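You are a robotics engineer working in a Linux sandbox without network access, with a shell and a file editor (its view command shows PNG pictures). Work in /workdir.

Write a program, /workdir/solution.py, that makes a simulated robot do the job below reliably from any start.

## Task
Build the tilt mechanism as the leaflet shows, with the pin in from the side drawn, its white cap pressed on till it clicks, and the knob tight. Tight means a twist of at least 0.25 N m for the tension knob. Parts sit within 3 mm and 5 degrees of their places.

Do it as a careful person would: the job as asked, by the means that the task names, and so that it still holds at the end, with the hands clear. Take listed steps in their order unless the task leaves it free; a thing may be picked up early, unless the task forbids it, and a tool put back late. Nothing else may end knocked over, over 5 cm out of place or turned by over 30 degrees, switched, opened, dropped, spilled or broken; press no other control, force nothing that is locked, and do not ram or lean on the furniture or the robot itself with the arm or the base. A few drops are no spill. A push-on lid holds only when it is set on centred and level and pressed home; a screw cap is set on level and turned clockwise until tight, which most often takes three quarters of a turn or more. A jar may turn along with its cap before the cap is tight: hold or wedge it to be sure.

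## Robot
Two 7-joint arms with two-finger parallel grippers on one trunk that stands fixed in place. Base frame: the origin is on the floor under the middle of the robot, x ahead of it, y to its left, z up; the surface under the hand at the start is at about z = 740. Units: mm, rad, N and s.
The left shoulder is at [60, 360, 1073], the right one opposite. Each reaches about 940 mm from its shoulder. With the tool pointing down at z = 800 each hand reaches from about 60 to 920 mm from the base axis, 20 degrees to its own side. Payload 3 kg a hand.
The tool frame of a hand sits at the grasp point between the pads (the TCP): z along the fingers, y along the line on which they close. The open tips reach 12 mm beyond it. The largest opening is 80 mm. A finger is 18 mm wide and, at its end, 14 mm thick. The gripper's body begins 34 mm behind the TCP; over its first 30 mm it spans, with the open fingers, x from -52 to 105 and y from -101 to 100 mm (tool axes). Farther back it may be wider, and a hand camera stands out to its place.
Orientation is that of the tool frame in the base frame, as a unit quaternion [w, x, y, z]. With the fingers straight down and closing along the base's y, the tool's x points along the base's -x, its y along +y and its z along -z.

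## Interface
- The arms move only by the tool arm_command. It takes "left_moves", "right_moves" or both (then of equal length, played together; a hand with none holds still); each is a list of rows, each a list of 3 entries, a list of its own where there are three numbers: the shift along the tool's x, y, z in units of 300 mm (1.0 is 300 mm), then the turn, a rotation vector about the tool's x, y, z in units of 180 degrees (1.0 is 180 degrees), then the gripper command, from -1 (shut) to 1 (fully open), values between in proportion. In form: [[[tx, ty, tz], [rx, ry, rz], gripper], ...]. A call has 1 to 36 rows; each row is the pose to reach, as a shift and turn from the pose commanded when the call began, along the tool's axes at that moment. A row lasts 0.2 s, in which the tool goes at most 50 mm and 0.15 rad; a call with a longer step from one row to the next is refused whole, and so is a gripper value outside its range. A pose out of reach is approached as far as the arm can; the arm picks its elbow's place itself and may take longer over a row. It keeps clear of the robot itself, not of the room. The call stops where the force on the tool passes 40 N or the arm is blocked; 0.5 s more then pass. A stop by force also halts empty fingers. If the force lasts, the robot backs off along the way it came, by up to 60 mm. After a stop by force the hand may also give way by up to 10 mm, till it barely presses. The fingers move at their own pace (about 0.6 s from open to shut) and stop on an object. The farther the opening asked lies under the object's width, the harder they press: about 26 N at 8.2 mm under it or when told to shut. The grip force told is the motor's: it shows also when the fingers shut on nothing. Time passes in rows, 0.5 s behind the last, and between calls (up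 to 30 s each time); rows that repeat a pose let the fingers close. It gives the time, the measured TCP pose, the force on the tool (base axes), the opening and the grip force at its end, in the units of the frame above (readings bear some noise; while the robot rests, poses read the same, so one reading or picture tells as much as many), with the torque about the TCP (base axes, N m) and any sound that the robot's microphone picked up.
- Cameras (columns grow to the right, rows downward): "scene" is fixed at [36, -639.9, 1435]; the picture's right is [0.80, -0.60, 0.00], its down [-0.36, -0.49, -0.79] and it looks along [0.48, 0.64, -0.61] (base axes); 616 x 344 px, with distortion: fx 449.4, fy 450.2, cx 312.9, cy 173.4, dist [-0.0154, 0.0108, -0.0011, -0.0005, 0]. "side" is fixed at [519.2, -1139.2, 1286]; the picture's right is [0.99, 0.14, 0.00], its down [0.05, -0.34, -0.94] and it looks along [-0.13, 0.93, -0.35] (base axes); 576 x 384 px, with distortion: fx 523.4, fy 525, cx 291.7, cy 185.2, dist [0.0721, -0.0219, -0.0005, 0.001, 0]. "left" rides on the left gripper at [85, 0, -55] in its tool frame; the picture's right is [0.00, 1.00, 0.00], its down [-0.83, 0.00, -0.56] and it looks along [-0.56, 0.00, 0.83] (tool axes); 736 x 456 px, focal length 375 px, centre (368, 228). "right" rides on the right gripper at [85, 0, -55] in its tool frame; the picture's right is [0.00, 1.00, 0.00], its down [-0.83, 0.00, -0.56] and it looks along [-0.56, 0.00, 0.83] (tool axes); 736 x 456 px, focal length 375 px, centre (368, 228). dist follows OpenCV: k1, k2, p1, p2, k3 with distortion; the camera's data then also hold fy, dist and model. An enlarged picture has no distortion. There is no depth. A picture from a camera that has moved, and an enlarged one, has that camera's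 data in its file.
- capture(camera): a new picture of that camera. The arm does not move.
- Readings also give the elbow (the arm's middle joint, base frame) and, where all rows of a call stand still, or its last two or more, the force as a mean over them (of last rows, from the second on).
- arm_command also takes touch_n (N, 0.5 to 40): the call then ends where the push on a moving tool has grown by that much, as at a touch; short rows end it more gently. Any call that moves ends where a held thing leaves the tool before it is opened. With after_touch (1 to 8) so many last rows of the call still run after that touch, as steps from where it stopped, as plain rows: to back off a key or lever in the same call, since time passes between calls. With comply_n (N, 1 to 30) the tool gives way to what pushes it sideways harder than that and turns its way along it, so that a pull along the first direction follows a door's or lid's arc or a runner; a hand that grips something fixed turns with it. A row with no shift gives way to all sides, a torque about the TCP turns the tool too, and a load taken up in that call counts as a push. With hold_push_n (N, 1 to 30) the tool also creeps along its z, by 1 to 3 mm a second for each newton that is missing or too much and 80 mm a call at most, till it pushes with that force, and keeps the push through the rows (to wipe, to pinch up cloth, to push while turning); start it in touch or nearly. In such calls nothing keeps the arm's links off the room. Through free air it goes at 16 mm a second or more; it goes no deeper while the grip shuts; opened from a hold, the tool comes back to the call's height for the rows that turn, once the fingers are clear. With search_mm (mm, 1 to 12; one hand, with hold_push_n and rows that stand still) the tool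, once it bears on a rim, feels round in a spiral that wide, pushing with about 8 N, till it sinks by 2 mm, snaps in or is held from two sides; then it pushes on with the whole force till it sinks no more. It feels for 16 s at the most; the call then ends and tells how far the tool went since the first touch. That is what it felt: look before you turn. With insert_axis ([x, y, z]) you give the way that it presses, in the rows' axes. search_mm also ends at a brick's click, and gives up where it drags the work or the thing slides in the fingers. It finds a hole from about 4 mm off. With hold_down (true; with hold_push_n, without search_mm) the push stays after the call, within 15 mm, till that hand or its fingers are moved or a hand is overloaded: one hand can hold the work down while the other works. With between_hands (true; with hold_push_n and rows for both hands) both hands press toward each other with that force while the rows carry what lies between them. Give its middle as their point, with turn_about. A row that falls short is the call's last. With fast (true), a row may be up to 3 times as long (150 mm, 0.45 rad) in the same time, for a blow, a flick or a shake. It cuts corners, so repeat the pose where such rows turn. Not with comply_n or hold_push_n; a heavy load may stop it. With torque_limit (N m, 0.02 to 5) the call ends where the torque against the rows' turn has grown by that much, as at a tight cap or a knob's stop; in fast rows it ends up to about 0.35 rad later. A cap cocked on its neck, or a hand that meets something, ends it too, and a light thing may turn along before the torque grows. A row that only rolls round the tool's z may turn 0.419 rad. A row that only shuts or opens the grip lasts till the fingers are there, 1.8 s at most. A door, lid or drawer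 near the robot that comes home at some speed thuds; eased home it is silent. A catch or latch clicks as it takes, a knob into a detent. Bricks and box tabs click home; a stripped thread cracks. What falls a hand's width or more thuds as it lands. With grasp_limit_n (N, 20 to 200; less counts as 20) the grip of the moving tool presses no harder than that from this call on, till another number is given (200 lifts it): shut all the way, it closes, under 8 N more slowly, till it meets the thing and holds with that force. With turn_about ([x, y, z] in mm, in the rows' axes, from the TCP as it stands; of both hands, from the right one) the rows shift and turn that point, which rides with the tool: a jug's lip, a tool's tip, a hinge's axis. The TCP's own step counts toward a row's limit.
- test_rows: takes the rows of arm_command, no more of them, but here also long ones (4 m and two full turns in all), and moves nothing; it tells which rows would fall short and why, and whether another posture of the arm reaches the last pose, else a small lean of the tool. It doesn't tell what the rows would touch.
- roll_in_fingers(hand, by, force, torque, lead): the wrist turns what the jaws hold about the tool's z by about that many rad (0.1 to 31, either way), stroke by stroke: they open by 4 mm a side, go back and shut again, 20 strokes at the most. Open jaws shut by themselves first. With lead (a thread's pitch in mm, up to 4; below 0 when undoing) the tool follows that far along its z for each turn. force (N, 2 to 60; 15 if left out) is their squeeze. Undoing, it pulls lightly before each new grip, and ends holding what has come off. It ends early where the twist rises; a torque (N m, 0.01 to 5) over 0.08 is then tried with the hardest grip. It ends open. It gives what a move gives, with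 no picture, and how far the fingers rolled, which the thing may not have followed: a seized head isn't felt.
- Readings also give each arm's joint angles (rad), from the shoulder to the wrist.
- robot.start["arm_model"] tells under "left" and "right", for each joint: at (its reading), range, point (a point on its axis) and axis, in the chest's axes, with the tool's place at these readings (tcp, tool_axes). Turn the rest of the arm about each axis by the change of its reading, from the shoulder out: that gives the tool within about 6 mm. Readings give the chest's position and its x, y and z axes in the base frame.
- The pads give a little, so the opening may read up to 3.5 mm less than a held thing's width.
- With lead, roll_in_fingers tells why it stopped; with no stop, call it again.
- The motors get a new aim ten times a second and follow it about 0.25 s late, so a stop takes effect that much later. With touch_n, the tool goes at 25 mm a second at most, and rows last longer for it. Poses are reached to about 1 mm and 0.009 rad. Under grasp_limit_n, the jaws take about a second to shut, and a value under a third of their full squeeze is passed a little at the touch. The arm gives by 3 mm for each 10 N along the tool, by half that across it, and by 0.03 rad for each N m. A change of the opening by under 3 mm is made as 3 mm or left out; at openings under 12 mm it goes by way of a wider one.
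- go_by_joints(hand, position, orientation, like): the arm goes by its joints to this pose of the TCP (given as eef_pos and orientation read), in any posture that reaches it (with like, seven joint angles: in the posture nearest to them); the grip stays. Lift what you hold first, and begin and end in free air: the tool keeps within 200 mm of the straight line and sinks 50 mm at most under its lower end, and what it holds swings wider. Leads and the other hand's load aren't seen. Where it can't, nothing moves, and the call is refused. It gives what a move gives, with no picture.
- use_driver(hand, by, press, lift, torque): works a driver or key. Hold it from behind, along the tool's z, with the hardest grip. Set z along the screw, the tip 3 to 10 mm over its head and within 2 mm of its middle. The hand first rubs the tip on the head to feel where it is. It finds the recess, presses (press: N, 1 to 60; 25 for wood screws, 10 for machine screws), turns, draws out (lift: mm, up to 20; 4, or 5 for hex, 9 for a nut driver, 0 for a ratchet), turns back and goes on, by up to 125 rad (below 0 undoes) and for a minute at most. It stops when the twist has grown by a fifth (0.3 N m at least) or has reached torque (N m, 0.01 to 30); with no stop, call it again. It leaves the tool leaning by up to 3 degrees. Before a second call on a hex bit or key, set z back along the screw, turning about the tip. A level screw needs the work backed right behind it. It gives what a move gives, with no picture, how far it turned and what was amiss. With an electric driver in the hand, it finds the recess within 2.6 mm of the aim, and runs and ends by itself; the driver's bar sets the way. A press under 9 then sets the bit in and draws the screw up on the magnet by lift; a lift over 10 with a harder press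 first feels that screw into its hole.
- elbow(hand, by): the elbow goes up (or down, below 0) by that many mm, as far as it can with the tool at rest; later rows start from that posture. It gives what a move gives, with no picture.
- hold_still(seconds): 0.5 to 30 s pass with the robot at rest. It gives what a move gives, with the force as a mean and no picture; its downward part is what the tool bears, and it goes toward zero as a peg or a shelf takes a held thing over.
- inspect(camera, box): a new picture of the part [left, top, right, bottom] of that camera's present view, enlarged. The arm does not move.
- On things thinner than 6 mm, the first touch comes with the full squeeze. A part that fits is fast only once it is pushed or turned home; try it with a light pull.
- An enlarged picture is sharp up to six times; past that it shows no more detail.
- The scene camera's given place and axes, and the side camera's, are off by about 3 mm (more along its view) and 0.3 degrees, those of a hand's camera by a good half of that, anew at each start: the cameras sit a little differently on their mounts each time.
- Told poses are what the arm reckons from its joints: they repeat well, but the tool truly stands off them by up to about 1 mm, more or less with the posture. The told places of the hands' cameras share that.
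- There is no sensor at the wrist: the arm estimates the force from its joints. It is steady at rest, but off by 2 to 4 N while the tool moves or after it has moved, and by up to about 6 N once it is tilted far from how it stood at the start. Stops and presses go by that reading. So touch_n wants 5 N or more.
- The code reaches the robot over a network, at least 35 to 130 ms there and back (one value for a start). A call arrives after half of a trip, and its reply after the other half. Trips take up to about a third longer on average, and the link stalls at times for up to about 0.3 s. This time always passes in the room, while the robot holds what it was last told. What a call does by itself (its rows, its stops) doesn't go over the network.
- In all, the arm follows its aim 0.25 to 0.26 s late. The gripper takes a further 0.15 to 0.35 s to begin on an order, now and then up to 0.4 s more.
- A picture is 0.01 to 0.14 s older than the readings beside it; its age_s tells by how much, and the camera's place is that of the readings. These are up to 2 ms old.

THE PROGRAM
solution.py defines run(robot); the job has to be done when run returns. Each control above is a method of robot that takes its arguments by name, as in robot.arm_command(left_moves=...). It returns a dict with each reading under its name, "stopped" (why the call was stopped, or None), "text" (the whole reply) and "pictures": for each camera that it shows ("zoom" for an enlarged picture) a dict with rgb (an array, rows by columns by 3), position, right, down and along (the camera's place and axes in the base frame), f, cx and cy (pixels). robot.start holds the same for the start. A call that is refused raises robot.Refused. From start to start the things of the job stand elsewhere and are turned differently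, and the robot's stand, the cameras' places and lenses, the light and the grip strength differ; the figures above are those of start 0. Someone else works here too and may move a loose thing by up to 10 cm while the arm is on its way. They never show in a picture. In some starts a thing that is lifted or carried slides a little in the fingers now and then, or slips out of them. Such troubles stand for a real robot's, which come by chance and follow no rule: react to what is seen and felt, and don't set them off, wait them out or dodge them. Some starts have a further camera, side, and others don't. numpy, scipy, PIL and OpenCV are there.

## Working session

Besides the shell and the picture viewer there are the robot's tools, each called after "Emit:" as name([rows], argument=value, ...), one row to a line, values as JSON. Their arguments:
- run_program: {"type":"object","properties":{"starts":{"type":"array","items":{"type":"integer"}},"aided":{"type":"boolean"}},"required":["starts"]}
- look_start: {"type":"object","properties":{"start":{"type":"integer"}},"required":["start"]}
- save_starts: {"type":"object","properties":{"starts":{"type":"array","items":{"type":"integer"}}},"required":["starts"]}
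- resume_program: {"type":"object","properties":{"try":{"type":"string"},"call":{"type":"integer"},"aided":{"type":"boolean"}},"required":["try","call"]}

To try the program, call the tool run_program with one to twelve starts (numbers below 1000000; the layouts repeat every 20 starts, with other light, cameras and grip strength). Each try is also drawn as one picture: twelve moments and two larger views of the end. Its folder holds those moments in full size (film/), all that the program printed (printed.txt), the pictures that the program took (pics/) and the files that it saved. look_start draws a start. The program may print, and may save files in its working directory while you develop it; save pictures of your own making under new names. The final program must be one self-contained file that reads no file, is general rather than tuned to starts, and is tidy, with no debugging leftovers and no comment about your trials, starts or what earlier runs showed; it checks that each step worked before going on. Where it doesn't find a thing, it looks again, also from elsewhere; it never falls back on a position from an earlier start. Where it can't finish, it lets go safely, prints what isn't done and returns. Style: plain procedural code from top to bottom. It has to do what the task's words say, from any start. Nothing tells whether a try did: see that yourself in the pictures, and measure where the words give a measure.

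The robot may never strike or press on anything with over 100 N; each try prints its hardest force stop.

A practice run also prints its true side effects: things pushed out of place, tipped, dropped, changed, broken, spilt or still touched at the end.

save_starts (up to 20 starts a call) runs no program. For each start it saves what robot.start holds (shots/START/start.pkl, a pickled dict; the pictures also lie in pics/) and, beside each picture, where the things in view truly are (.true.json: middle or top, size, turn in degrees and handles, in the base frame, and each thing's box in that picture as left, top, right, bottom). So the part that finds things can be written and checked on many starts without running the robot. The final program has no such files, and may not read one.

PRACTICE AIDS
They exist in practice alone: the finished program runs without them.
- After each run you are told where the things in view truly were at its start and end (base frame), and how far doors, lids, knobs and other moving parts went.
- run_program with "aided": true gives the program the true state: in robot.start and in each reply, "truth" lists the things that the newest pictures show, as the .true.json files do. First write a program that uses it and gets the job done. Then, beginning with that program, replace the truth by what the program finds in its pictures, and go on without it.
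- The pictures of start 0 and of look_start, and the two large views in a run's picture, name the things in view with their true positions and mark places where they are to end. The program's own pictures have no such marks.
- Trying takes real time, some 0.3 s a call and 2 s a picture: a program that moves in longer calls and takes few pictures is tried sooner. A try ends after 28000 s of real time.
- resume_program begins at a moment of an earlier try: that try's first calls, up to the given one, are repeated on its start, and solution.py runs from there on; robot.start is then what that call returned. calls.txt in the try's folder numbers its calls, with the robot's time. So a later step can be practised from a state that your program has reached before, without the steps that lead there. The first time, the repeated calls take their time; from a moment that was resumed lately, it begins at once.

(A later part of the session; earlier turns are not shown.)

```bash
cd /workdir && cat p3_arm.py && cat p4_find.py
```

```text
# ---------------------------------------------------------------- moving and looking

SHOULDER = {"left": np.array([60.0, 360, 1073]), "right": np.array([60.0, -360, 1073])}
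SIDE = {"left": 1, "right": -1}
OTHER = {"left": "right", "right": "left"}
state = SimpleNamespace()


class Setback(Exception):
    """A step did not work and may be tried again."""


def call(control, **arguments):
    try:
        reply = getattr(state.robot, control)(**arguments)
    except state.robot.Refused as why:
        raise Setback(f"{control} was refused: {why}")
    state.reading = {**state.reading, **reply}
    state.clicks += bool(re.search("heard.*(snap|click)", reply["text"]))
    return reply


def tool(hand):
    w, x, y, z = state.reading[hand + "_orientation"]
    return pose(state.reading[hand + "_eef_pos"], Rotation.from_quat([x, y, z, w]).as_rotvec())


def opening(hand):
    return state.reading[hand + "_opening"]


def wrist_turn(hand, T):
    """The yaw at the middle of the wrist's range for a tool pose, and the pose's yaw from there."""
    x, y, _ = T[:3, 3] - 207 * T[:3, 2] - SHOULDER[hand]
    middle = np.arctan2(y, x) - SIDE[hand] * PI / 4
    return middle, wrap(np.arctan2(-T[0, 1], T[1, 1]) - middle)


def stretch(hand, T):
    """The distance from shoulder to wrist at a tool pose."""
    x, y, z = apply(inv(T), SHOULDER[hand])
    return np.hypot(np.hypot(x, y) - 88, z + 207)


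def posture(hand, goal):
    """The joint angles for a tool pose with the elbow upright, or None where the arm has none."""
    arm = {key: np.array(value, float) for key, value in state.robot.start["arm_model"][hand].items()}
    middle, turn = wrist_turn(hand, goal)
    q = np.array([-SIDE[hand] * middle - PI / 4, 0.3, 0, 2.0, 0, 0.8, SIDE[hand] * turn - PI / 4])
    for _ in range(12):
        T, axes, points = pose(state.robot.start["chest position"]), [], []
        for point, axis, angle in zip(arm["point"], arm["axis"], q - arm["at"]):
            axes.append(T[:3, :3] @ axis)
            points.append(apply(T, point))
            T = T @ pose(point, axis * angle) @ pose(-point)
        at, R = apply(T, arm["tcp"]), T[:3, :3] @ arm["tool_axes"].T
        miss = np.r_[goal[:3, 3] - at, 200 * np.cross(R.T, goal[:3, :3].T).sum(0)]
        if length(miss) < 1:
            return q if ((q > arm["range"][:, 0] + 0.12) & (q < arm["range"][:, 1] - 0.12)).all() else None
        slope = np.c_[np.cross(axes, at - np.array(points)), 400 * np.array(axes)] * (np.arange(7) != 2)[:, None]
        q += np.clip(np.linalg.solve(slope @ slope.T + np.eye(7), slope @ miss), -0.5, 0.5)
    return None


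def way(hand, start, goal, step=40.0):
    """Poses from start to goal, on a straight line and round the way that the wrist can turn."""
    a, b = (sum(wrist_turn(hand, T)) for T in (start, goal))
    lean = flat(0, 0, 0, -a) @ start
    bend = six(inv(lean) @ flat(0, 0, 0, -b) @ goal)[3:]
    shift = goal[:3, 3] - start[:3, 3]
    count = int(max(length(shift) / step, np.hypot(b - a, length(bend)) / min(0.13, step / 150))) + 1
    poses = []
    for t in np.arange(1, count + 1) / count:
        T = flat(0, 0, 0, a + t * (b - a)) @ lean @ pose(turn=t * bend)
        T[:3, 3] = start[:3, 3] + t * shift
        poses.append(T)
    return poses


def commanded(hand):
    """The pose that rows count from: the last aim, blended with the reading unless the arm fell short."""
    off = 0.4 * six(inv(state.aim[hand]) @ tool(hand))
    return state.aim[hand] @ pose(off[:3], off[3:]) if apart(state.aim[hand], tool(hand)) < 2.5 else tool(hand)


def row(hand, step):
    """The row for a step, which is a pose in the tool's frame."""
    return [list(six(step)[:3] / 300), list(six(step)[3:] / PI), state.jaws[hand] / 40 - 1]


def move(goals, step=40.0, **options):
    """Move one hand or both straight to their goals. Tells why the move was cut short, or None."""
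    ways = {hand: way(hand, commanded(hand), goal, step) for hand, goal in goals.items()}
    count = max(map(len, ways.values()))
    for first in range(0, count, 14):
        rows = {}
        for hand, poses in ways.items():
            start, poses = commanded(hand), (poses + poses[-1:] * count)[first:min(first + 14, count)]
            if first and apart(start, poses[0]) > step + 25:
                return "out of reach"
            rows[hand + "_moves"], state.aim[hand] = [row(hand, inv(start) @ T) for T in poses], poses[-1]
        stopped = call("arm_command", **rows, **options)["stopped"]
        for hand in goals:
            check_hold(hand)
        if stopped:
            return stopped
    return None


def go(hand, goal, within=3.0, step=40.0, **options):
    """Move through free air, and correct until the tool is within so many mm of the goal."""
    for _ in range(4):
        stopped = move({hand: goal}, step, **options)
        if stopped:
            raise Setback(f"the {hand} hand was stopped: {stopped}")
        if apart(tool(hand), goal) < within:
            return
    if apart(tool(hand), goal) > within + 3:
        raise Setback(f"the {hand} hand falls short")


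def creep(hand, goal, within=3.0):
    """Go slowly, stopping at a touch."""
    go(hand, goal, within, 20, touch_n=12)


def set_jaws(hand, width, force=200):
    state.jaws[hand] = float(np.clip(width, 0, 80))
    call("arm_command", grasp_limit_n=force, **{hand + "_moves": [row(hand, np.eye(4))] * 2})


def check_hold(hand):
    """Notice that a part has left the fingers."""
    if hand in state.held and opening(hand) < PARTS[state.held[hand].name].width - 8:
        raise Setback(f"the {state.held.pop(hand).name} has slipped out of the fingers")


def fingers(width):
    """Both fingers, in the tool's frame."""
    return [dict(body, at=T @ body["at"], back=body["back"] @ inv(T))
            for T in (flat(0, width / 2, 0), flat(0, -width / 2, 0, PI)) for body in FINGER]


def calibrate(hand):
    """Find where a hand's camera truly sits, from where it shows the hand's own fingers."""
    view = make_view(call("capture", camera=hand)["pictures"][hand])
    T, share = fit([view], fingers(opening(hand)), tool(hand), [2.5, 1.5, 2.5, 0.002, 0.001, 0.002], reach=6)
    if share > state.cameras[hand].share:
        state.cameras[hand] = SimpleNamespace(
            share=share, mount=inv(tool(hand)) @ view["T"], shift=-six(inv(tool(hand)) @ T)[:3], f=view["f"],
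            centre=view["centre"], size=np.array(view["rgb"].shape[1::-1]))


def look(hand, points=None):
    """A view from a hand's camera: the whole of it, or enlarged to the part that shows the points."""
    camera = state.cameras[hand]
    if points is None:
        picture = call("capture", camera=hand)["pictures"][hand]
    else:
        uv = np.clip(project(dict(vars(camera), back=inv(tool(hand) @ camera.mount)), points), 0, camera.size)
        size = camera.size * np.clip((np.ptp(uv, axis=0) / camera.size).max(), 1 / 6, 1)
        low = np.clip((uv.min(0) + uv.max(0) - size) / 2, 0, camera.size - size)
        picture = call("inspect", camera=hand, box=[int(v) for v in np.r_[low, low + size]])["pictures"]["zoom"]
    view = make_view(picture, tool(hand)[:3, :3] @ camera.shift)
    view["hand"] = [(fingers(opening(hand)), tool(hand))]
    return view


# ---------------------------------------------------------------- finding things on the table

CELL, CORNER, CELLS = 3.0, np.array([150.0, -650.0]), (334, 467)     # a grid over the table, x by y
SURE = 0.55                                                         # the share of edges that makes a match
VIEWPOINTS = [(620, 190, 0.4), (450, 190, 0.4), (690, 230, 0.2), (540, 320, 0.4), (380, 290, 0.4), (680, 130, 0.4),
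              (530, 130, 0.2)]                                       # x, y to the hand's own side, tilt


def colour_map(view, grey):
    """The number of the nearest of COLOURS for each pixel, given the table's grey; -1 where the hand hides it."""
    r, g, b = np.moveaxis(np.log((view["soft"] + 4) / (grey + 4)), 2, 0)
    tone = np.stack([r - g, b - g, (r + g + b) / 3], 2)
    labels = np.argmin([length((tone - colour) / (1, 1, 5)) for colour in COLOURS.values()], 0).astype(np.float32)
    for shape, T in view["hand"]:
        for body in shape:
            hull = cv2.convexHull(project(view, cloud([body], T)).astype(np.int32))
            cv2.polylines(cv2.fillConvexPoly(labels, hull, -1), [hull], True, -1, 20)
    return labels


def footprint(view, colour, heights):
    """Over the grid: 1 where the view shows the colour at all of these heights, -1 where not, 0 where it can't tell."""
    lens, layers = np.r_[np.c_[np.eye(2) * view["f"], view["centre"]], [[0, 0, 1]]], []
    for z in heights:
        cell_to_pixel = lens @ view["back"][:3] @ [[0, CELL, CORNER[0]], [CELL, 0, CORNER[1]], [0, 0, TABLE + z], [0, 0, 1]]
        seen = cv2.warpPerspective(view["labels"], cell_to_pixel, CELLS[::-1], borderValue=-1,
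                                   flags=cv2.INTER_NEAREST | cv2.WARP_INVERSE_MAP)
        layers.append(np.where(seen == list(COLOURS).index(colour), 1, np.where(seen < 0, 0, -1)))
    return np.min(layers, 0).astype(np.float32)


def leaflet_cells(view):
    """The cells of the grid that the leaflet covers or hides."""
    return np.maximum.accumulate(cv2.blur(np.maximum(footprint(view, "white", [0]), 0), (15, 15)) > 0.4, 0)


def leaflet_cloud(cells):
    """Points on a leaflet that leans back from the near edge of those cells."""
    columns = np.flatnonzero(cells.any(0))[::4]
    foot = np.c_[CORNER + CELL * np.c_[cells.argmax(0)[columns], columns], np.full(len(columns), TABLE)]
    return (foot[:, None] + np.arange(0, 270, 12)[:, None] * (0.7, 0, 1)).reshape(-1, 3)


def sightings(view, name):
    """Rough poses, each after its score, at which the view shows the colour and the outline of a thing."""
    sign = LOOKS[name]
    cells = cv2.GaussianBlur(footprint(view, sign.colour, sign.heights) * ~view["leaflet"], (0, 0), 0.7)
    half = int(length(sign.outline).max() / CELL) + 5
    marked = np.argwhere(cells > 0.5)
    if len(marked) < 10:
        return []
    low, high = np.maximum(marked.min(0) - half, 0), marked.max(0) + half
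    yaws, scores, found = np.linspace(0, PI, sign.yaws, endpoint=False), [], []
    for yaw in yaws:
        corners = (sign.outline @ flat(0, 0, 0, yaw)[:2, :2].T / CELL + half)[:, ::-1]
        body = cv2.fillPoly(np.zeros((2 * half + 1,) * 2, np.float32), [np.round(corners * 16).astype(np.int32)], 1, shift=4)
        core, rim = cv2.erode(body, None), cv2.dilate(body, None, iterations=2) - body
        scores.append(cv2.filter2D(cells[low[0]:high[0], low[1]:high[1]], -1, core / core.sum() - rim / rim.sum(),
                                   borderType=cv2.BORDER_CONSTANT))
    best = np.max(scores, 0)
    while len(found) < 3 and best.max() > sign.least:
        i, j = np.unravel_index(best.argmax(), best.shape)
        T = flat(*(CORNER + CELL * (low + (i, j))), TABLE, yaws[np.argmax([score[i, j] for score in scores])])
        found.append((best[i, j], on_ground(T) @ inv(sign.middle)))
        cv2.circle(best, (int(j), int(i)), half, 0, -1)
    return found


def on_ground(T):
    """The pose put at the height of the table, or of the mat where that lies under it."""
    on_mat = any((np.abs(apply(inv(mat), T[:3, 3])[:2]) < (130, 110)).all() for mat in state.places["mat"])
    return at_height(T, TABLE + MAT * on_mat)


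def middle_of(name, T):
    return (T @ LOOKS[name].middle)[:2, 3]


def known_at(at, within):
    """The known places of parts that have their middle near a point."""
    return [T for name in SHAPES for T in state.places[name] if length(middle_of(name, T) - at) < within]


def covered(name, at):
    """Whether a point lies within the outline of a known part of another kind."""
    return any(cv2.pointPolygonTest(LOOKS[other].outline.astype(np.float32),
                                    tuple(apply(inv(T @ LOOKS[other].middle), (*at, 0))[:2]), False) > 0
               for other in SHAPES if other != name for T in state.places[other])


def plate():
    return state.places["plate"][0]


def built_parts():
    """The shape and pose of each part that is on the plate."""
    return [(SHAPES[name], plate() @ seat) for name, seat in state.built]


def see(hand, name, guess, shift=1.5, tilt=0.004, spin=0.02, starts=(np.eye(4),), others=(), reach=4.0):
    """The pose of a part in a close view, and how well it matches. Each start is a pose from the guess."""
    shape, slack = SHAPES[name], [shift, shift, min(shift, 1.5), tilt, tilt, spin]
    if name in ("pin", "cap"):
        slack[3] = 0
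    elif name in ("stop", "cup", "cover"):
        slack[5] = 0
    elif name in ("spring", "knob") and len(starts) > 1:
        slack[5] = yaw_of(starts[1]) / 2
    points = np.concatenate([cloud(shape, guess @ start)[::3] for start in starts])
    view = look(hand, np.concatenate([points + side * (reach + 2) for side in np.r_[np.eye(3), -np.eye(3)]]))
    return max((fit([view], shape, guess @ start, slack, others, reach) for start in starts), key=lambda match: match[1])


def notice(hand, view, names):
    """Enter in state.places what a whole view shows of these things where they were not known to be."""
    view["labels"] = colour_map(view, state.grey[hand])
    view["leaflet"] = leaflet_cells(view)
    for score, T in sightings(view, "mat"):
        if score > state.mat_score:
            state.mat_score, state.places["mat"] = score, [T]
    seen = [(score, name, guess) for name in names for score, guess in sightings(view, name)]
    confirmed = [T for _, name, guess in seen for T in known_at(middle_of(name, guess), 12)]
    for _, name, guess in sorted(seen, key=lambda s: -s[0] - length(LOOKS[s[1]].outline).max() / 20):
        if known_at(middle_of(name, guess), 12) or covered(name, middle_of(name, guess)):
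            continue
        T, share = see(hand, name, guess, 3, spin=0.08, starts=LOOKS[name].alike, reach=6)
        if share < SURE or known_at(middle_of(name, T), 12):
            continue
        known, T = state.places[name], level(T)
        stale = [k for k, old in enumerate(known) if not any(old is sure for sure in confirmed)]
        if len(known) < state.wanted[name]:
            known.append(T)
        elif stale:
            known[min(stale, key=lambda k: length(known[k][:2, 3] - T[:2, 3]))] = T
        confirmed.append(T)
        if name in CRADLES:
            state.fixed = np.r_[state.fixed, cloud(CRADLES[name], T)]


def loose_names():
    """The kinds of part that should be lying about."""
    return [name for name, count in state.wanted.items() if count]


def survey(at_least=0):
    """Look over the table from one viewpoint after another till every loose part is found."""
    for number, (x, y, tilt) in enumerate(VIEWPOINTS):
        missing = [name for name in loose_names() if len(state.places[name]) < state.wanted[name]]
        if not missing and state.places["mat"] and number >= at_least:
            return
        for hand in SIDE:
            rise(hand, 1060)
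        move({hand: down((x, SIDE[hand] * y, 1060), 0, tilt) for hand in SIDE})
        for hand in SIDE:
            if state.cameras[hand].share < 0.65 and hand not in state.held:
                calibrate(hand)
            view = look(hand)
            state.grey.setdefault(hand, np.median(view["soft"].reshape(-1, 3), 0))
            notice(hand, view, loose_names())
            if number < at_least:
                state.fixed = np.r_[state.fixed, leaflet_cloud(view["leaflet"])]


def locate(name):
    """The known places of a kind of part, looked for afresh if there are none."""
    if not state.places[name]:
        survey()
    if not state.places[name]:
        raise Setback(f"the {name} is nowhere to be seen")
    return state.places[name]


def check_plate(hand):
    """Measure where the plate is; where it has gone from its place, find it again and tell so."""
    held = [(SHAPES[held.name], tool(side) @ held.pose) for side, held in state.held.items()]
    T, share = see(hand, "plate", plate(), spin=0.012, others=built_parts() + held)
    if share < SURE:
        T, share = see(hand, "plate", plate(), 5, spin=0.06, others=built_parts() + held, reach=12)
    if share < SURE:
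        state.places["plate"] = []
        raise Setback("the plate is not where it was")
    state.places["plate"] = [level(T)]


def check_grip(hand):
    """Measure how the held part sits in the fingers."""
    held = state.held[hand]
    T, share = see(hand, held.name, tool(hand) @ held.pose, tilt=0.03)
    if share < SURE + 0.1 or apart(T, tool(hand) @ held.pose) > 4:
        T, share = see(hand, held.name, T, 4, 0.15, 0.1, reach=9)
    if share < SURE - 0.05:
        raise Setback(f"the {held.name} can't be made out in the fingers")
    held.pose = inv(tool(hand)) @ T
```

```bash
cd /workdir && cat p5_job.py
```

```text
# ---------------------------------------------------------------- planning

OVER_ALL = TABLE + MAT + BOLT_TOP + 13      # what is carried passes at this height
JAW_ROOM = 14                               # the jaws open this much wider than a part


def obstacles(but=None):
    things = [(SHAPES[name], T) for name in SHAPES for T in state.places[name] if T is not but]
    return np.concatenate([state.fixed] + [cloud(*thing) for thing in things + built_parts() * len(state.places["plate"])])


def clearance(T, boxes, points):
    """The distance from the boxes of a hand at tool pose T to the nearest of the points."""
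    p = apply(inv(T), points[length(points[:, :2] - T[:2, 3]) < 190])[:, None]
    return length(np.maximum(np.maximum(boxes[:, ::2] - p, p - boxes[:, 1::2]), 0)).min(initial=100)


def rest_pose(hand):
    return down((540, state.places["mat"][0][1, 3] + SIDE[hand] * 380, 1050))


def easiest(hand, name, poses, points):
    """The cost and the number of the tool pose that the arm reaches best, with the most room round it."""
    boxes, costs = hand_boxes(PARTS[name].width, PARTS[name].width + JAW_ROOM), []
    for T in poses:
        gap = clearance(T, boxes, points)
        costs.append(4 * max(0, 1 - gap / 16) ** 2 + 6 * (gap < 2) + 0.15 * wrist_turn(hand, T)[1] ** 2
                     + (stretch(hand, T) / 700) ** 8 + apart(tool(hand), T) / 1000)
    for k in np.argsort(costs):
        T = poses[k]
        if stretch(hand, T) < 705 and length((T - rest_pose(OTHER[hand]))[:2, 3]) > 230:
            if all(posture(hand, shifted(T, (0, 0, up))) is not None for up in (0, 110)):
                return costs[k], k
    return np.inf, 0


def plan_grasp(name, places, target, grips, hands):
    """The best way to take a part from one of the places to the target (None: anywhere), or None."""
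    folds, best = PARTS[name].folds, SimpleNamespace(cost=np.inf)
    for place in places:
        points = obstacles(but=place)
        for hand in hands:
            for rank, grip in enumerate(grips):
                cost, k = easiest(hand, name, [level(place) @ fold @ grip for fold in folds], points)
                if target is not None and cost < best.cost:
                    cost += easiest(hand, name, [target @ fold @ grip for fold in folds], points)[0]
                if cost + 0.4 * rank < best.cost:
                    best = SimpleNamespace(cost=cost + 0.4 * rank, hand=hand, place=place, grip=folds[k] @ grip)
    return best if best.cost < np.inf else None


def free_places(name, yaws):
    """Poses on the bare table beside the mat where a part has room, the nearest to the mat first."""
    mat, near = state.places["mat"][0], cKDTree(obstacles()[:, :2])
    spots = [(x, y) for x in range(-180, 61, 20) for y in range(-280, 281, 20)]
    for x, y in sorted(spots, key=lambda spot: np.hypot(spot[0] + 80, spot[1])):
        for yaw in yaws:
            T = flat(*(mat[:2, 3] + (x, y)), TABLE, yaw)
            outline = cloud(SHAPES[name], T)[::3]
            off_mat = (np.abs(apply(inv(mat), outline)[:, :2]) > (138, 118)).any(1).all()
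            if off_mat and near.query(outline[:, :2])[0].min() > 22:
                yield T


def work_place():
    """Where the plate is to stand: on the mat, bolt end away, with room round it and in both arms' reach."""
    mat, near = state.places["mat"][0], cKDTree(obstacles(but=plate())[:, :2])
    outline = trace(SHAPES["plate"][0]["section"], 0, 6)[:, :2]
    sides = np.array([(x, y) for x in (-30, 0, 30) for y in (-90, -60, 60, 90)])

    def cost(at):
        gaps = np.array([near.query(at + points)[0].min() for points in (outline, sides)])
        far = [length(at + (BOLT_X, 0) - shoulder[:2]) - 740 for shoulder in SHOULDER.values()]
        return length(at - mat[:2, 3]) + 3 * max(0, *far) + np.maximum(0, 25 - gaps) ** 2 @ (1, 0.3)
    spots = [mat[:2, 3] + (x, y) for x in range(-66, 31, 6) for y in range(-60, 61, 6)]
    return flat(*min(spots, key=cost), TABLE + MAT)


# ---------------------------------------------------------------- carrying

def rise(hand, z):
    if tool(hand)[2, 3] < z - 3:
        go(hand, at_height(tool(hand), z), 6)


def raise_elbow(hand):
    """Bring an elbow that has drifted sideways back upright, high above the work."""
    if abs(state.reading[hand + "_joint angles"][2]) > 0.6:
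        rise(hand, 950)
        q = posture(hand, tool(hand))
        if q is not None:
            call("go_by_joints", hand=hand, position=state.reading[hand + "_eef_pos"],
                 orientation=state.reading[hand + "_orientation"], like=q.tolist())
            check_hold(hand)


def above(hand, goal):
    """The goal lifted till the fingers, and what they hold, are over everything on the table."""
    lowest = goal[2, 3] - 14
    if hand in state.held:
        lowest = min(lowest, cloud(SHAPES[state.held[hand].name], goal @ state.held[hand].pose)[:, 2].min())
    return shifted(goal, (0, 0, max(0, OVER_ALL - lowest)))


def travel(hand, goal):
    """Go up, then across to the pose above the goal, higher where the leaflet is in the way."""
    start, end, boxes = above(hand, tool(hand)), above(hand, goal), hand_boxes(0, 80)
    z = min(start[2, 3], end[2, 3])
    while z < 1060 and min(clearance(at_height(T, z), boxes, state.fixed) for T in way(hand, start, end, 20)) < 12:
        z += 20
    rise(hand, max(z, start[2, 3]))
    raise_elbow(hand)
    go(hand, at_height(end, max(z, end[2, 3])), 6)
    raise_elbow(hand)
    if apart(tool(hand), end) > 6:
        go(hand, end, 6, 20)


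def rest(hand):
    if apart(tool(hand), rest_pose(hand)) > 10:
        travel(hand, rest_pose(hand))


def pick_up(name, target, grips=None, hands=SIDE):
    """Take a part in a grip in which it can reach the target. Tells the hand, or None if no such grip is in reach."""
    part = PARTS[name]
    for looks_taken in range(6):
        plan = plan_grasp(name, locate(name), target, grips or part.grips, hands)
        if not plan:
            return None
        hand, grasp = plan.hand, level(plan.place) @ plan.grip
        if looks_taken and apart(tool(hand), above(hand, grasp)) < 30:
            break
        rest(OTHER[hand])
        state.jaws[hand] = 80.0
        travel(hand, grasp)
        view, known = look(hand), state.places[name]
        T, share = see(hand, name, plan.place, 2.5, spin=0.04, starts=LOOKS[name].alike, others=around(name), reach=5)
        known[:] = [old for old in known if old is not plan.place] + [level(T)] * (share > SURE)
        notice(hand, view, loose_names())
    else:
        raise Setback(f"the {name} does not stay in its place")
    set_jaws(hand, part.width + JAW_ROOM)
    creep(hand, shifted(grasp, (0, 0, 28)))
    T, share = see(hand, name, plan.place, others=around(name))
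    if share < SURE - 0.05 or apart(T, plan.place) > 8:
        raise Setback(f"the {name} is not under the hand")
    grasp = level(T) @ plan.grip
    move({hand: grasp}, 10, touch_n=8)
    if apart(tool(hand), grasp) > 4:
        raise Setback(f"the fingers met something beside the {name}")
    set_jaws(hand, part.width + 4)
    set_jaws(hand, 0, 20)
    if abs(opening(hand) - part.width) > 5:
        set_jaws(hand, part.width + JAW_ROOM)
        raise Setback(f"the fingers missed the {name}")
    if part.force > 20:
        set_jaws(hand, 0, part.force)
    state.held[hand] = SimpleNamespace(name=name, pose=inv(tool(hand)) @ level(T), source=plan.place)
    state.places[name] = [old for old in state.places[name] if old is not plan.place]
    return hand


def around(name):
    """What may hide some of a part's edges."""
    if not state.places["plate"]:
        return []
    return built_parts() + [(SHAPES["plate"], plate())] * (name != "plate")


def let_go(hand):
    """Open the jaws and go straight up. Tells where the part was left."""
    held = state.held.pop(hand)
    T = tool(hand) @ held.pose
    set_jaws(hand, opening(hand) + JAW_ROOM - 2)
    go(hand, shifted(tool(hand), (0, 0, 55)), 6, 20)
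    return T


def best_fold(hand, target):
    """The turn of the held part, among those alike, in which the hand best brings it to the target."""
    held = state.held[hand]
    folds = PARTS[held.name].folds
    cost, k = easiest(hand, held.name, [target @ fold @ inv(held.pose) for fold in folds], obstacles())
    if cost == np.inf:
        raise Setback(f"the {hand} hand can't bring the {held.name} to its place")
    return folds[k]


def set_down(hand, target):
    """Lower the held part, which is above the target, till it stands there, and let it go."""
    name = state.held[hand].name
    check_grip(hand)
    creep(hand, shifted(target, (0, 0, 8)) @ inv(state.held[hand].pose))
    move({hand: shifted(target, (0, 0, -1.5)) @ inv(state.held[hand].pose)}, 5, touch_n=8)
    if (tool(hand) @ state.held[hand].pose)[2, 3] > target[2, 3] + 4:
        raise Setback(f"something is in the way of the {name}")
    state.places[name].append(at_height(level(let_go(hand)), target[2, 3]))


def put_aside(hand, target):
    target = target @ best_fold(hand, target)
    travel(hand, target @ inv(state.held[hand].pose))
    set_down(hand, target)


def fetch(name, target, grips=None, hands=SIDE):
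    """Get a part in hand for the target, if need be by way of a place from which it can be taken so."""
    hand = next((hand for hand, held in state.held.items() if held.name == name), None)
    hand = hand or pick_up(name, target, grips, hands)
    if hand:
        return hand
    yaws = [0] if len(PARTS[name].folds) > 1 else yaw_of(target) + np.array([0, 0.8, -0.8, 1.6, -1.6])
    for spot, _ in zip(free_places(name, yaws), range(40)):
        if plan_grasp(name, [spot], target, grips or PARTS[name].grips, hands):
            hand = pick_up(name, spot)
            if hand:
                put_aside(hand, spot)
                hand = pick_up(name, target, grips, hands)
            if hand:
                return hand
    raise Setback(f"neither hand can take the {name} to its place")


# ---------------------------------------------------------------- the steps of the leaflet

NUDGES = [(0, 0), (0, 0), (1, 0), (-1, 0), (0, 1), (0, -1)]      # mm off the aim, try after try


def place_plate():
    """Stand the plate so that the left hand reaches the pin's side and the right hand the cap's."""
    if "plate" not in [held.name for held in state.held.values()]:
        locate("plate")
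        state.work_place = work_place()
        if apart(plate(), state.work_place) < 12:
            return
    hand = fetch("plate", state.work_place)
    held, points = state.held[hand], obstacles()
    goal, near, top = state.work_place @ inv(held.pose), cKDTree(points[:, :2]), TABLE + MAT
    for T in way(hand, tool(hand), goal, 12):
        for under in near.query_ball_point(cloud(SHAPES["plate"][:1], T @ held.pose)[:, :2], 15):
            top = points[under, 2].max(initial=top)
    z = goal[2, 3] + min(top, OVER_ALL) + 14 - TABLE - MAT
    go(hand, at_height(tool(hand), z), 6, 15)
    go(hand, at_height(goal, z), 6, 15)
    set_down(hand, state.work_place)
    check_plate(hand)
    if apart(plate(), state.work_place) > 20:
        raise Setback("the plate does not stand where it should")


def short_of(name, seat, by):
    """The pose of a part that has this far to go to its seat."""
    return plate() @ seat @ pose((-by, 0, 0) if name in CRADLES else (0, 0, by))


def still_to_go(hand, seat):
    held = state.held[hand]
    x, _, z = (inv(plate() @ seat) @ tool(hand) @ held.pose)[:3, 3]
    return -x if held.name in CRADLES else z


def tool_short_of(hand, seat, by):
    return short_of(state.held[hand].name, seat, by) @ inv(state.held[hand].pose)


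def line_up(hand, seat):
    """Bring the held part in line with its seat, a little before it meets anything. Tells the seat as it is aimed at."""
    name = state.held[hand].name
    seat, back = seat @ best_fold(hand, plate() @ seat), PARTS[name].entry + 12
    if apart(tool(hand), tool_short_of(hand, seat, back)) > 25:
        travel(hand, tool_short_of(hand, seat, back))
    for _ in range(3):
        check_plate(hand)
        check_grip(hand)
        if apart(tool(hand), tool_short_of(hand, seat, back)) < 10:
            break
        creep(hand, at_height(tool_short_of(hand, seat, back), tool(hand)[2, 3]), 6)
        creep(hand, tool_short_of(hand, seat, back))
    return seat


def lower_onto(hand, seat):
    """Lower the held part over its peg or the bolt, down to its seat."""
    name = state.held[hand].name
    part = PARTS[name]
    for nudge in NUDGES:
        aim = pose((*nudge, 0)) @ line_up(hand, seat)
        creep(hand, tool_short_of(hand, aim, part.entry + 3), 0.8)
        for push in (8, 16):
            move({hand: tool_short_of(hand, aim, part.drop - 1.5)}, 10, touch_n=push)
            if still_to_go(hand, aim) < part.drop + 2:
                return
            if still_to_go(hand, aim) > part.entry - 4:
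                break
        go(hand, tool_short_of(hand, aim, part.entry + 12), 6, 15)
    raise Setback(f"the {name} does not go on")


def check_seated(hand, name, seat, guess):
    """Look whether a part that was let go is in its seat; if it isn't, it counts as loose again."""
    check_plate(hand)
    seat = seat @ flat(0, 0, 0, yaw_of(inv(plate() @ seat) @ guess) * (name not in CRADLES and name != "housing"))
    T, share = see(hand, name, plate() @ seat, tilt=0.03, others=around(name))
    off = six(inv(plate() @ seat) @ T)
    if share < SURE - 0.1 or length(off[:3]) > 3 or length(off[3:5]) > 0.08:
        state.places[name] += [T] * (share > SURE)
        raise Setback(f"the {name} is not in its seat")
    state.built.append((name, seat))
    state.wanted[name] -= 1


def stack(name, seat):
    """Fetch a part that goes on from above, and seat it."""
    locate("plate")
    hand = fetch(name, short_of(name, seat, PARTS[name].drop))
    lower_onto(hand, seat)
    check_seated(hand, name, seat, let_go(hand))


def insert_pin():
    """Push the pin through cheeks and housing in stages, looking after each whether the plate gave way instead."""
    locate("plate")
    seat, entry = SEATS["pin"], PARTS["pin"].entry
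    hand = fetch("pin", plate() @ seat, hands=["left"])
    for sideways, up in NUDGES:
        aim = line_up(hand, seat) @ pose((0, sideways, up))
        creep(hand, tool_short_of(hand, aim, entry + 3), 0.8)
        for stage in (entry - 13, 30, 6, -0.5):
            move({hand: tool_short_of(hand, aim, stage)}, 10, touch_n=10)
            check_plate(hand)
            if still_to_go(hand, aim) > stage + 3:
                break
        else:
            return check_seated(hand, "pin", seat, let_go(hand))
        go(hand, tool_short_of(hand, aim, entry + 12), 6, 10)
    raise Setback("the pin does not go in")


def fingertips_at(name, gap):
    """The tool pose with the shut fingertips this far behind the seated pin's head or the cap."""
    back = {"pin": 14, "cap": 17}[name]
    return short_of(name, SEATS[name], back + gap + 11.2) @ down((0, 0, 6.2), 0, -0.33)


def bring_fingertips(hand, name, gap):
    set_jaws(hand, 0, 20)
    if apart(tool(hand), fingertips_at(name, gap)) > 25:
        travel(hand, fingertips_at(name, gap + 12))
        check_plate(hand)
        creep(hand, fingertips_at(name, gap + 12))
        check_plate(hand)
    move({hand: fingertips_at(name, gap)}, 10, touch_n=8)


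def slide_cap_on():
    """Slide the cap on the pin's tip, with the left fingertips behind the pin's head."""
    locate("plate")
    seat, entry = SEATS["cap"], PARTS["cap"].entry
    hand = fetch("cap", plate() @ seat, hands=["right"])
    line_up(hand, seat)
    bring_fingertips("left", "pin", 0.3)
    for sideways, up in NUDGES:
        aim = line_up(hand, seat) @ pose((0, sideways, up))
        creep(hand, tool_short_of(hand, aim, entry + 4), 0.8)
        move({hand: tool_short_of(hand, aim, 0)}, 10, touch_n=8)
        if still_to_go(hand, aim) < entry - 6:
            del state.held[hand]
            state.built.append(("cap", seat))
            state.wanted["cap"] -= 1
            set_jaws(hand, opening(hand) + JAW_ROOM)
            return go(hand, fingertips_at("cap", 8), 3, 10)
        go(hand, tool_short_of(hand, aim, entry + 12), 6, 10)
    raise Setback("the cap does not go on the pin")


def press_cap(clicks_before):
    """Press head and cap together between the fingertips of both hands till the cap clicks."""
    locate("plate")
    bring_fingertips("left", "pin", 0.3)
    bring_fingertips("right", "cap", 1)
    inward = {hand: -SIDE[hand] * plate()[:3, 1] for hand in SIDE}
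    for _ in range(14):
        squeeze = np.mean([-inward[hand] @ state.reading[hand + "_force"] for hand in SIDE])
        if state.clicks > clicks_before or abs(squeeze) > 33:
            break
        call("arm_command", **{hand + "_moves": [row(hand, pose(0.8 * inward[hand] @ tool(hand)[:3, :3]))] * 2
                               for hand in SIDE})
    move({hand: shifted(tool(hand), -20 * inward[hand]) for hand in SIDE}, 10)
    for hand in SIDE:
        rise(hand, OVER_ALL + 14)
    if state.clicks == clicks_before:
        raise Setback("the cap has not clicked")


def knob_on_plate(hand):
    """Measure the knob on the bolt; tells its pose in the plate's frame."""
    name, seat = state.built.pop()
    try:
        check_plate(hand)
        T, share = see(hand, name, plate() @ seat, 2, 0.02, starts=LOOKS[name].alike, others=around(name), reach=5)
        if share < SURE - 0.1:
            raise Setback("the knob is not seen on the bolt")
        seat = inv(plate()) @ T
    finally:
        state.built.append((name, seat))
    return seat


def straddle_knob(hand):
    """Put the open fingers on two opposite flats of the knob, in the middle of the wrist's range."""
    set_jaws(hand, 68)
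    knob = plate() @ level(knob_on_plate(hand))
    grasps = [knob @ fold @ PARTS["knob"].grips[0] for fold in PARTS["knob"].folds]
    grasp = min(grasps, key=lambda T: abs(wrist_turn(hand, T)[1] - 0.5))
    creep(hand, grasp, 1.2)
    return state.built[-1][1][2, 3]


def start_knob():
    """Set the knob on the bolt's tip, and turn it till its thread has it."""
    locate("plate")
    hand = state.turning_hand = fetch("knob", plate() @ SEATS["knob"], PARTS["knob"].grips[:1])
    lower_onto(hand, SEATS["knob"])
    state.built.append(("knob", inv(plate()) @ tool(hand) @ state.held.pop(hand).pose))
    state.wanted["knob"] -= 1
    roll(hand, 2 * PI)


def roll(hand, by):
    stopped = call("roll_in_fingers", hand=hand, by=by, force=20, torque=0.35, lead=THREAD_PITCH)["stopped"]
    state.jaws[hand] = min(80, opening(hand))
    state.built[-1] = "knob", inv(plate()) @ level(tool(hand) @ inv(PARTS["knob"].grips[0]))
    return stopped


def twist(hand, samples):
    return np.mean([call("hold_still", seconds=0.5)[hand + "_torque"][2] for _ in range(samples)])


def tighten_knob():
    """Run the knob down its thread, then turn it, bearing down to keep the plate still, till the twist is there."""
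    hand = state.turning_hand
    for _ in range(8):
        to_go = (straddle_knob(hand) - KNOB_HOME_Z) / THREAD_PITCH * 2 * PI
        if roll(hand, float(np.clip(to_go + 3, 3, 16))) and to_go < 14:
            break
    for _ in range(6):
        if straddle_knob(hand) > KNOB_HOME_Z + 2:
            raise Setback("the knob has not run down the bolt")
        unloaded = twist(hand, 4)
        set_jaws(hand, PARTS["knob"].width + 4)
        set_jaws(hand, 0, 20)
        set_jaws(hand, 0)
        for _ in range(9):
            call("arm_command", hold_push_n=22,
                 **{hand + "_moves": [row(hand, flat(0, 0, 0, a)) for a in (0, 0, 0.05, 0.1, 0.15, 0.15)]})
            if twist(hand, 4) - unloaded > 0.45 and twist(hand, 12) - unloaded > 0.55:
                set_jaws(hand, 68)
                return rise(hand, OVER_ALL + 70)
    raise Setback("the knob does not get tight")


# ---------------------------------------------------------------- the job

def clear_hands():
    """After a setback, lift both hands off the work."""
    for hand in SIDE:
        try:
            if hand not in state.held:
                set_jaws(hand, max(opening(hand), state.jaws[hand]))
            rise(hand, above(hand, tool(hand))[2, 3])
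        except Setback as why:
            print(why)


def attempt(what, step, *arguments):
    """Do a step, again after each setback. Tells whether it worked."""
    for _ in range(4):
        try:
            step(*arguments)
            return True
        except Setback as why:
            print(f"{what}: {why}")
            clear_hands()
    return False


def leave():
    """Put down what is still held, and take the hands away."""
    for hand, held in list(state.held.items()):
        put_aside(hand, held.source)
    for hand in SIDE:
        rest(hand)


def begin(robot):
    vars(state).update(
        robot=robot, reading=robot.start, clicks=0, mat_score=0, held={}, built=[], grey={}, fixed=np.zeros((0, 3)),
        places={name: [] for name in LOOKS}, wanted={name: 1 + (name == "stop") for name in SHAPES},
        cameras={hand: SimpleNamespace(share=-1) for hand in SIDE}, jaws={hand: 80.0 for hand in SIDE})
    state.aim = {hand: tool(hand) for hand in SIDE}
    for hand in SIDE:
        calibrate(hand)


def run(robot):
    begin(robot)
    steps = [("finding the parts", survey, 3),
             ("placing the plate", place_plate),
             ("the first rubber stop", stack, "stop", SEATS["stops"][0]),
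             ("the second rubber stop", stack, "stop", SEATS["stops"][1]),
             ("the housing", stack, "housing", SEATS["housing"]),
             ("the pin", insert_pin),
             ("putting the cap on", slide_cap_on),
             ("pressing the cap home", press_cap, 0),
             ("the cup", stack, "cup", SEATS["cup"]),
             ("the spring", stack, "spring", SEATS["spring"]),
             ("the cover", stack, "cover", SEATS["cover"]),
             ("starting the knob", start_knob),
             ("tightening the knob", tighten_knob)]
    while steps and attempt(*steps[0]):
        steps.pop(0)
    attempt("leaving", leave)
    print("Not done: " + ", ".join(step[0] for step in steps) if steps else "The tilt mechanism is built.")
```

```bash
cd /workdir && cat debug.py && cat montage.py && cat off.py && cat dev.py && ls
```

```text
# ================= development only
_fit, _call, _see, _attempt, _plan, _count = fit, call, see, attempt, plan_grasp, [0, 0]
np.set_printoptions(precision=2, suppress=True, linewidth=200)
_log = open("log.txt", "w", buffering=1)
_last = {}


def log(*a):
    print(*a, file=_log)


def fit(views, shape, guess, slack, others=(), reach=4.0):
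    T, share = _fit(views, shape, guess, slack, others, reach)
    _last.setdefault("fits", []).append(round(float(share), 2))
    _last.update(view=views[0], others=others)
    return T, share


def see(hand, name, guess, *a, **k):
    _last["fits"] = []
    T, share = _see(hand, name, guess, *a, **k)
    _count[0] += 1
    rel = six(inv(plate()) @ T) * (1, 1, 1, 57.3, 57.3, 57.3) if state.places["plate"] and name != "plate" and length((T - plate())[:2, 3]) < 130 else ""
    log(f"   see {_count[0]:03d} {hand[0]} {name} {share:.2f}", _last["fits"] if len(_last["fits"]) > 1 else "", "at", T[:3, 3], "yaw %.1f" % np.degrees(yaw_of(T)),
        "moved", six(inv(guess) @ T) * (1, 1, 1, 57.3, 57.3, 57.3), rel)
    view = _last["view"]
    im = (255 * (view["rgb"] / 255) ** 0.7).astype(np.uint8).copy()
    for u, v in project(view, apply(T, visible_edges(view, SHAPES[name], T, _last["others"])[:, :3])):
        cv2.circle(im, (int(u * 8), int(v * 8)), 8, (255, 0, 255), -1, cv2.LINE_AA, 3)
    im = im[::-1, ::-1, ::-1].copy()
    cv2.putText(im, f"{_count[0]:03d} {name} {share:.2f}", (5, 20), 0, 0.7, (0, 255, 255), 2)
    cv2.imwrite(f"fit_{_count[0]:03d}.jpg", im)
    return T, share


def call(control, **arguments):
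    _count[1] += 1
    r = _call(control, **arguments)
    if control not in ("capture", "inspect", "test_rows"):
        extra = [l for l in r["text"].split("\n") if not l.startswith(("left_", "right_", "chest", "time_s", "truth", "left joints", "right joints"))]
        for h in [h for h in SIDE if h + "_moves" in arguments or arguments.get("hand") == h or control == "hold_still" and h == getattr(state, "turning_hand", "")]:
            T = tool(h)
            log(f"      [{_count[1]} t={r['time_s']:.0f}] {h[0]} {len(arguments[h + '_moves']) if h + '_moves' in arguments else control}", T[:3, 3].round(1), "yaw %.0f" % np.degrees(np.arctan2(-T[0, 1], T[1, 1])), "F", np.array(r[h + "_force"]),
                "Mz", r[h + "_torque"][2], "o", r[h + "_opening"], "g", r[h + "_finger_force"], "q", np.array(r[h + "_joint angles"])[[0, 1, 2, 6]], "Ey", round(r[h + "_elbow"][1]),
                {k: v for k, v in arguments.items() if not k.endswith("moves") and k not in ("position", "orientation", "like", "seconds", "hand")} or "", " | ".join(extra)[:300])
    return r


def plan_grasp(name, places, target, grips, hands):
    p = _plan(name, places, target, grips, hands)
    log("  plan", name, p and (p.hand, round(p.cost, 2), p.place[:3, 3], "gap %.1f" % clearance(level(p.place) @ p.grip, hand_boxes(PARTS[name].width, PARTS[name].width + JAW_ROOM), obstacles(but=p.place)), "tilt %.2f" % np.arccos(min(1, -p.grip[2, 2]))))
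    return p


def attempt(what, step, *arguments):
    import pickle
    log("=====", what, "after call", _count[1])
    pickle.dump({k: v for k, v in vars(state).items() if k != "robot"}, open(f"state_{_count[1]}.pkl", "wb"))

    def logged(*a):
        try:
            step(*a)
        except Setback as why:
            log("!!!!! SETBACK", why)
            raise
    return _attempt(what, logged, *arguments)
import sys
from PIL import Image
# usage: montage.py out cols scale rot files...
out, cols, scale, rot = sys.argv[1], int(sys.argv[2]), float(sys.argv[3]), int(sys.argv[4])
ims=[Image.open(f).convert('RGB').rotate(rot,expand=True) for f in sys.argv[5:]]
ims=[i.resize((int(i.width*scale),int(i.height*scale)),Image.LANCZOS) for i in ims]
w=max(i.width for i in ims);h=max(i.height for i in ims)
W=Image.new('RGB',(w*cols,h*((len(ims)+cols-1)//cols)))
for k,i in enumerate(ims): W.paste(i,((k%cols)*w,(k//cols)*h))
W.save(out)
"""offline helpers: load the built library and the survey data"""
import pickle, glob, numpy as np, cv2
src = ''.join(open(f).read() for f in ['p1_geom.py','p2_parts.py','p3_arm.py'] + (['p4_find.py'] if glob.glob('p4_find.py') else []))
exec(compile(src, 'lib', 'exec'))
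FULL = dict(plate="seat plate", stop="rubber stop", housing="rocker housing", pin="pivot pin", cap="pin cap", cup="spring cup", spring="tilt spring", cover="spring cover", knob="tension knob")
def tpose(name, t):
    x, y, z = t["centre"]; a = np.radians(t["yaw"] + 90)
    if name == "pin": return flat(x, y + 29, z, -PI / 2)
    if name == "cap": return flat(x, y + 8.5, z, PI / 2)
    return flat(x, y, t["foot_top_z"][0], a) @ flat(-6 * (name == "housing"), 0, 0)
def data():
    for f in sorted(glob.glob('runs/018_*/views.pkl') + glob.glob('runs/019_*/views.pkl') + glob.glob('runs/020_*/views.pkl')):
        rec = pickle.load(open(f, 'rb')); views = []; truth = {}
        for r in rec:
            v = make_view(r['picture'], r['tool'][:3, :3] @ r['shift']); v['hand'] = [(fingers(r['opening']), r['tool'])]; v['truth'] = r['truth']; v['side'] = r['hand']
            views.append(v)
            for t in r['truth']: truth[(t['name'], tuple(np.round(np.array(t['centre'])/3)))] = t
        yield f.split('/')[1], views, list(truth.values())
np.set_printoptions(precision=2, suppress=True, linewidth=200)
import json, numpy as np, cv2
from PIL import Image
def load(path):
    d = json.load(open(path[:-4] + '.json'))
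    d['rgb'] = np.array(Image.open(path).convert('RGB'))
    return d
def proj(pic, P):
    d = np.asarray(P, float) - np.array(pic['position'])
    z = d @ np.array(pic['along'])
    return np.stack([pic['cx'] + pic['f'] * (d @ np.array(pic['right'])) / z, pic['cy'] + pic['f'] * (d @ np.array(pic['down'])) / z], -1)
def ortho(pic, o, a, b, ra, rb, s, grid=10, gamma=0.6):
    """plane through o with axes a (right) and b (up)"""
    A, B = np.meshgrid(np.arange(ra[0], ra[1], 1 / s), np.arange(rb[1], rb[0], -1 / s))
    uv = proj(pic, np.array(o) + A[..., None] * np.array(a) + B[..., None] * np.array(b)).astype(np.float32) - 0.5
    im = cv2.remap(pic['rgb'], uv[..., 0], uv[..., 1], cv2.INTER_CUBIC)
    im = (255 * (im / 255.) ** gamma).astype(np.uint8)
    ov = im.copy()
    for x in range(int(np.ceil(ra[0] / grid)) * grid, int(ra[1]), grid):
        u = int(round((x - ra[0]) * s)); cv2.line(ov, (u, 0), (u, im.shape[0]), (0, 255, 255), 1); cv2.putText(im, str(x), (u + 2, 12), 0, 0.4, (255, 0, 0))
    for y in range(int(np.ceil(rb[0] / grid)) * grid, int(rb[1]), grid):
        v = int(round((rb[1] - y) * s)); cv2.line(ov, (0, v), (im.shape[1], v), (0, 255, 255), 1); cv2.putText(im, str(y), (2, v - 2), 0, 0.4, (255, 0, 0))
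    return cv2.addWeighted(im, 0.75, ov, 0.25, 0)
def save(ims, path='/tmp/m.png', cols=1):
    w = max(i.shape[1] for i in ims); rows = [ims[k:k + cols] for k in range(0, len(ims), cols)]
    H = [max(i.shape[0] for i in r) for r in rows]
    W = np.zeros((sum(H), w * cols, 3), np.uint8); y = 0
    for r, h in zip(rows, H):
        for k, i in enumerate(r): W[y:y + i.shape[0], k * w:k * w + i.shape[1]] = i
        y += h
    Image.fromarray(W).save(path)
import p1_geom as G
def overlay(view, items, scale=1, others=(), gamma=0.7):
    im = (255 * (view['rgb'] / 255.) ** gamma).astype(np.uint8)
    im = cv2.resize(im, None, fx=scale, fy=scale, interpolation=cv2.INTER_CUBIC)
    for k, (shape, T) in enumerate(items):
        rows = G.visible_edges(view, shape, T, list(others) + [x for j, x in enumerate(items) if j != k])
        for u, v in (G.project(view, G.apply(T, rows[:, :3])) + 0.5) * scale - 0.5:
            cv2.circle(im, (int(round(u*8)), int(round(v*8))), 8, [(255, 0, 0), (0, 255, 0), (255, 0, 255), (0,255,255)][k % 4], -1, cv2.LINE_AA, 3)
    return im
def refine(make, params, free, views, poses, slack, rounds=(3,2,1.2,0.8,0.6,0.5), others=lambda k,T: ()):
    """joint fit of dimensions and one pose for each view"""
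    params = dict(params); poses0 = list(poses); poses = list(poses); nf = len(free); p0 = dict(params)
    from scipy.spatial import cKDTree
    for span in rounds:
        shape = make(**params); alts = [make(**dict(params, **{k: params[k] + 0.02})) for k in free]
        A = []; 
        for k, v in enumerate(views):
            T = poses[k]; rows = G.visible_edges(v, shape, T, others(k,T))
            slope, off, w, sharp = G.measure_edges(v, rows, T, span)
            uv = G.project(v, G.apply(T, rows[:, :3])); al = G.project(v, G.apply(T, rows[:, :3] + 0.1 * rows[:, 3:])) - uv
            al /= G.length(al)[:, None]; ac = al[:, ::-1] * (1, -1); sc = v['f'] / G.apply(v['back'], G.apply(T, rows[:, :3]))[:, 2]
            J = np.zeros((len(rows), nf + 6 * len(views))); J[:, nf + 6 * k:nf + 6 * k + 6] = slope
            eye = G.apply(G.inv(T), v['T'][:3, 3])
            for j, alt in enumerate(alts):
                R = []
                for body in alt:
                    e = body["edges"] if body["heights"] else np.r_[body["edges"], G.contour(body, G.apply(body["back"], eye))]
                    R.append(np.c_[G.apply(body["at"], e[:, :3]), e[:, 3:] @ body["at"][:3, :3].T])
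                R = np.concatenate(R); d, i = cKDTree(R).query(rows)
                g = ((G.project(v, G.apply(T, R[i, :3])) - uv) * ac).sum(1) / sc / 0.02
                J[:, j] = np.where(d < 0.15, g, 0)
            A.append((J, off, w, sharp))
        J, off, w, sharp = (np.concatenate(x) for x in zip(*A))
        sig = np.r_[[3.0] * nf, np.tile(slack, len(views))]
        o = np.r_[[params[k] - p0[k] for k in free], np.concatenate([G.six(G.inv(a) @ b) for a, b in zip(poses0, poses)])]
        x = np.zeros(len(sig))
        for blur in np.geomspace(span / 2.5, span / 6, 25):
            wd = np.maximum(blur, sharp)[:, None]; miss = off - (J @ x)[:, None]
            m = w * np.exp(-0.5 * (miss / wd) ** 2); p = m / (m.sum(1, keepdims=True) + 0.1) / (4 * wd ** 2)
            N = J.T @ (J * p.sum(1)[:, None]) + np.diag(sig ** -2.0)
            x += np.linalg.solve(N, (p * miss).sum(1) @ J - (o + x) / sig ** 2)
        for j, k in enumerate(free): params[k] += x[j]
        poses = [T @ G.pose(x[nf + 6 * k:][:3], x[nf + 6 * k:][3:6]) for k, T in enumerate(poses)]
    sd = np.sqrt(np.diag(np.linalg.inv(N)))
    print(', '.join(f'{k}={params[k]:.2f}({sd[j]:.2f})' for j, k in enumerate(free)))
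    return params, poses
import inspect
def defaults(f): return {k: p.default for k, p in inspect.signature(f).parameters.items()}
np.set_printoptions(precision=2, suppress=True, linewidth=170)
__pycache__
body.py
build.sh
debug.py
dev.py
exp.py
lib.py
models0.py
montage.py
off.py
p1_geom.py
p2_parts.py
p3_arm.py
p4_find.py
p5_job.py
pics
runs
shots
show_truth.py
solution.py
start0
t1.py
t10.py
t11.py
t2.py
t3.py
t4.py
t5.py
t6.py
t7.py
t8.py
t9.py
```

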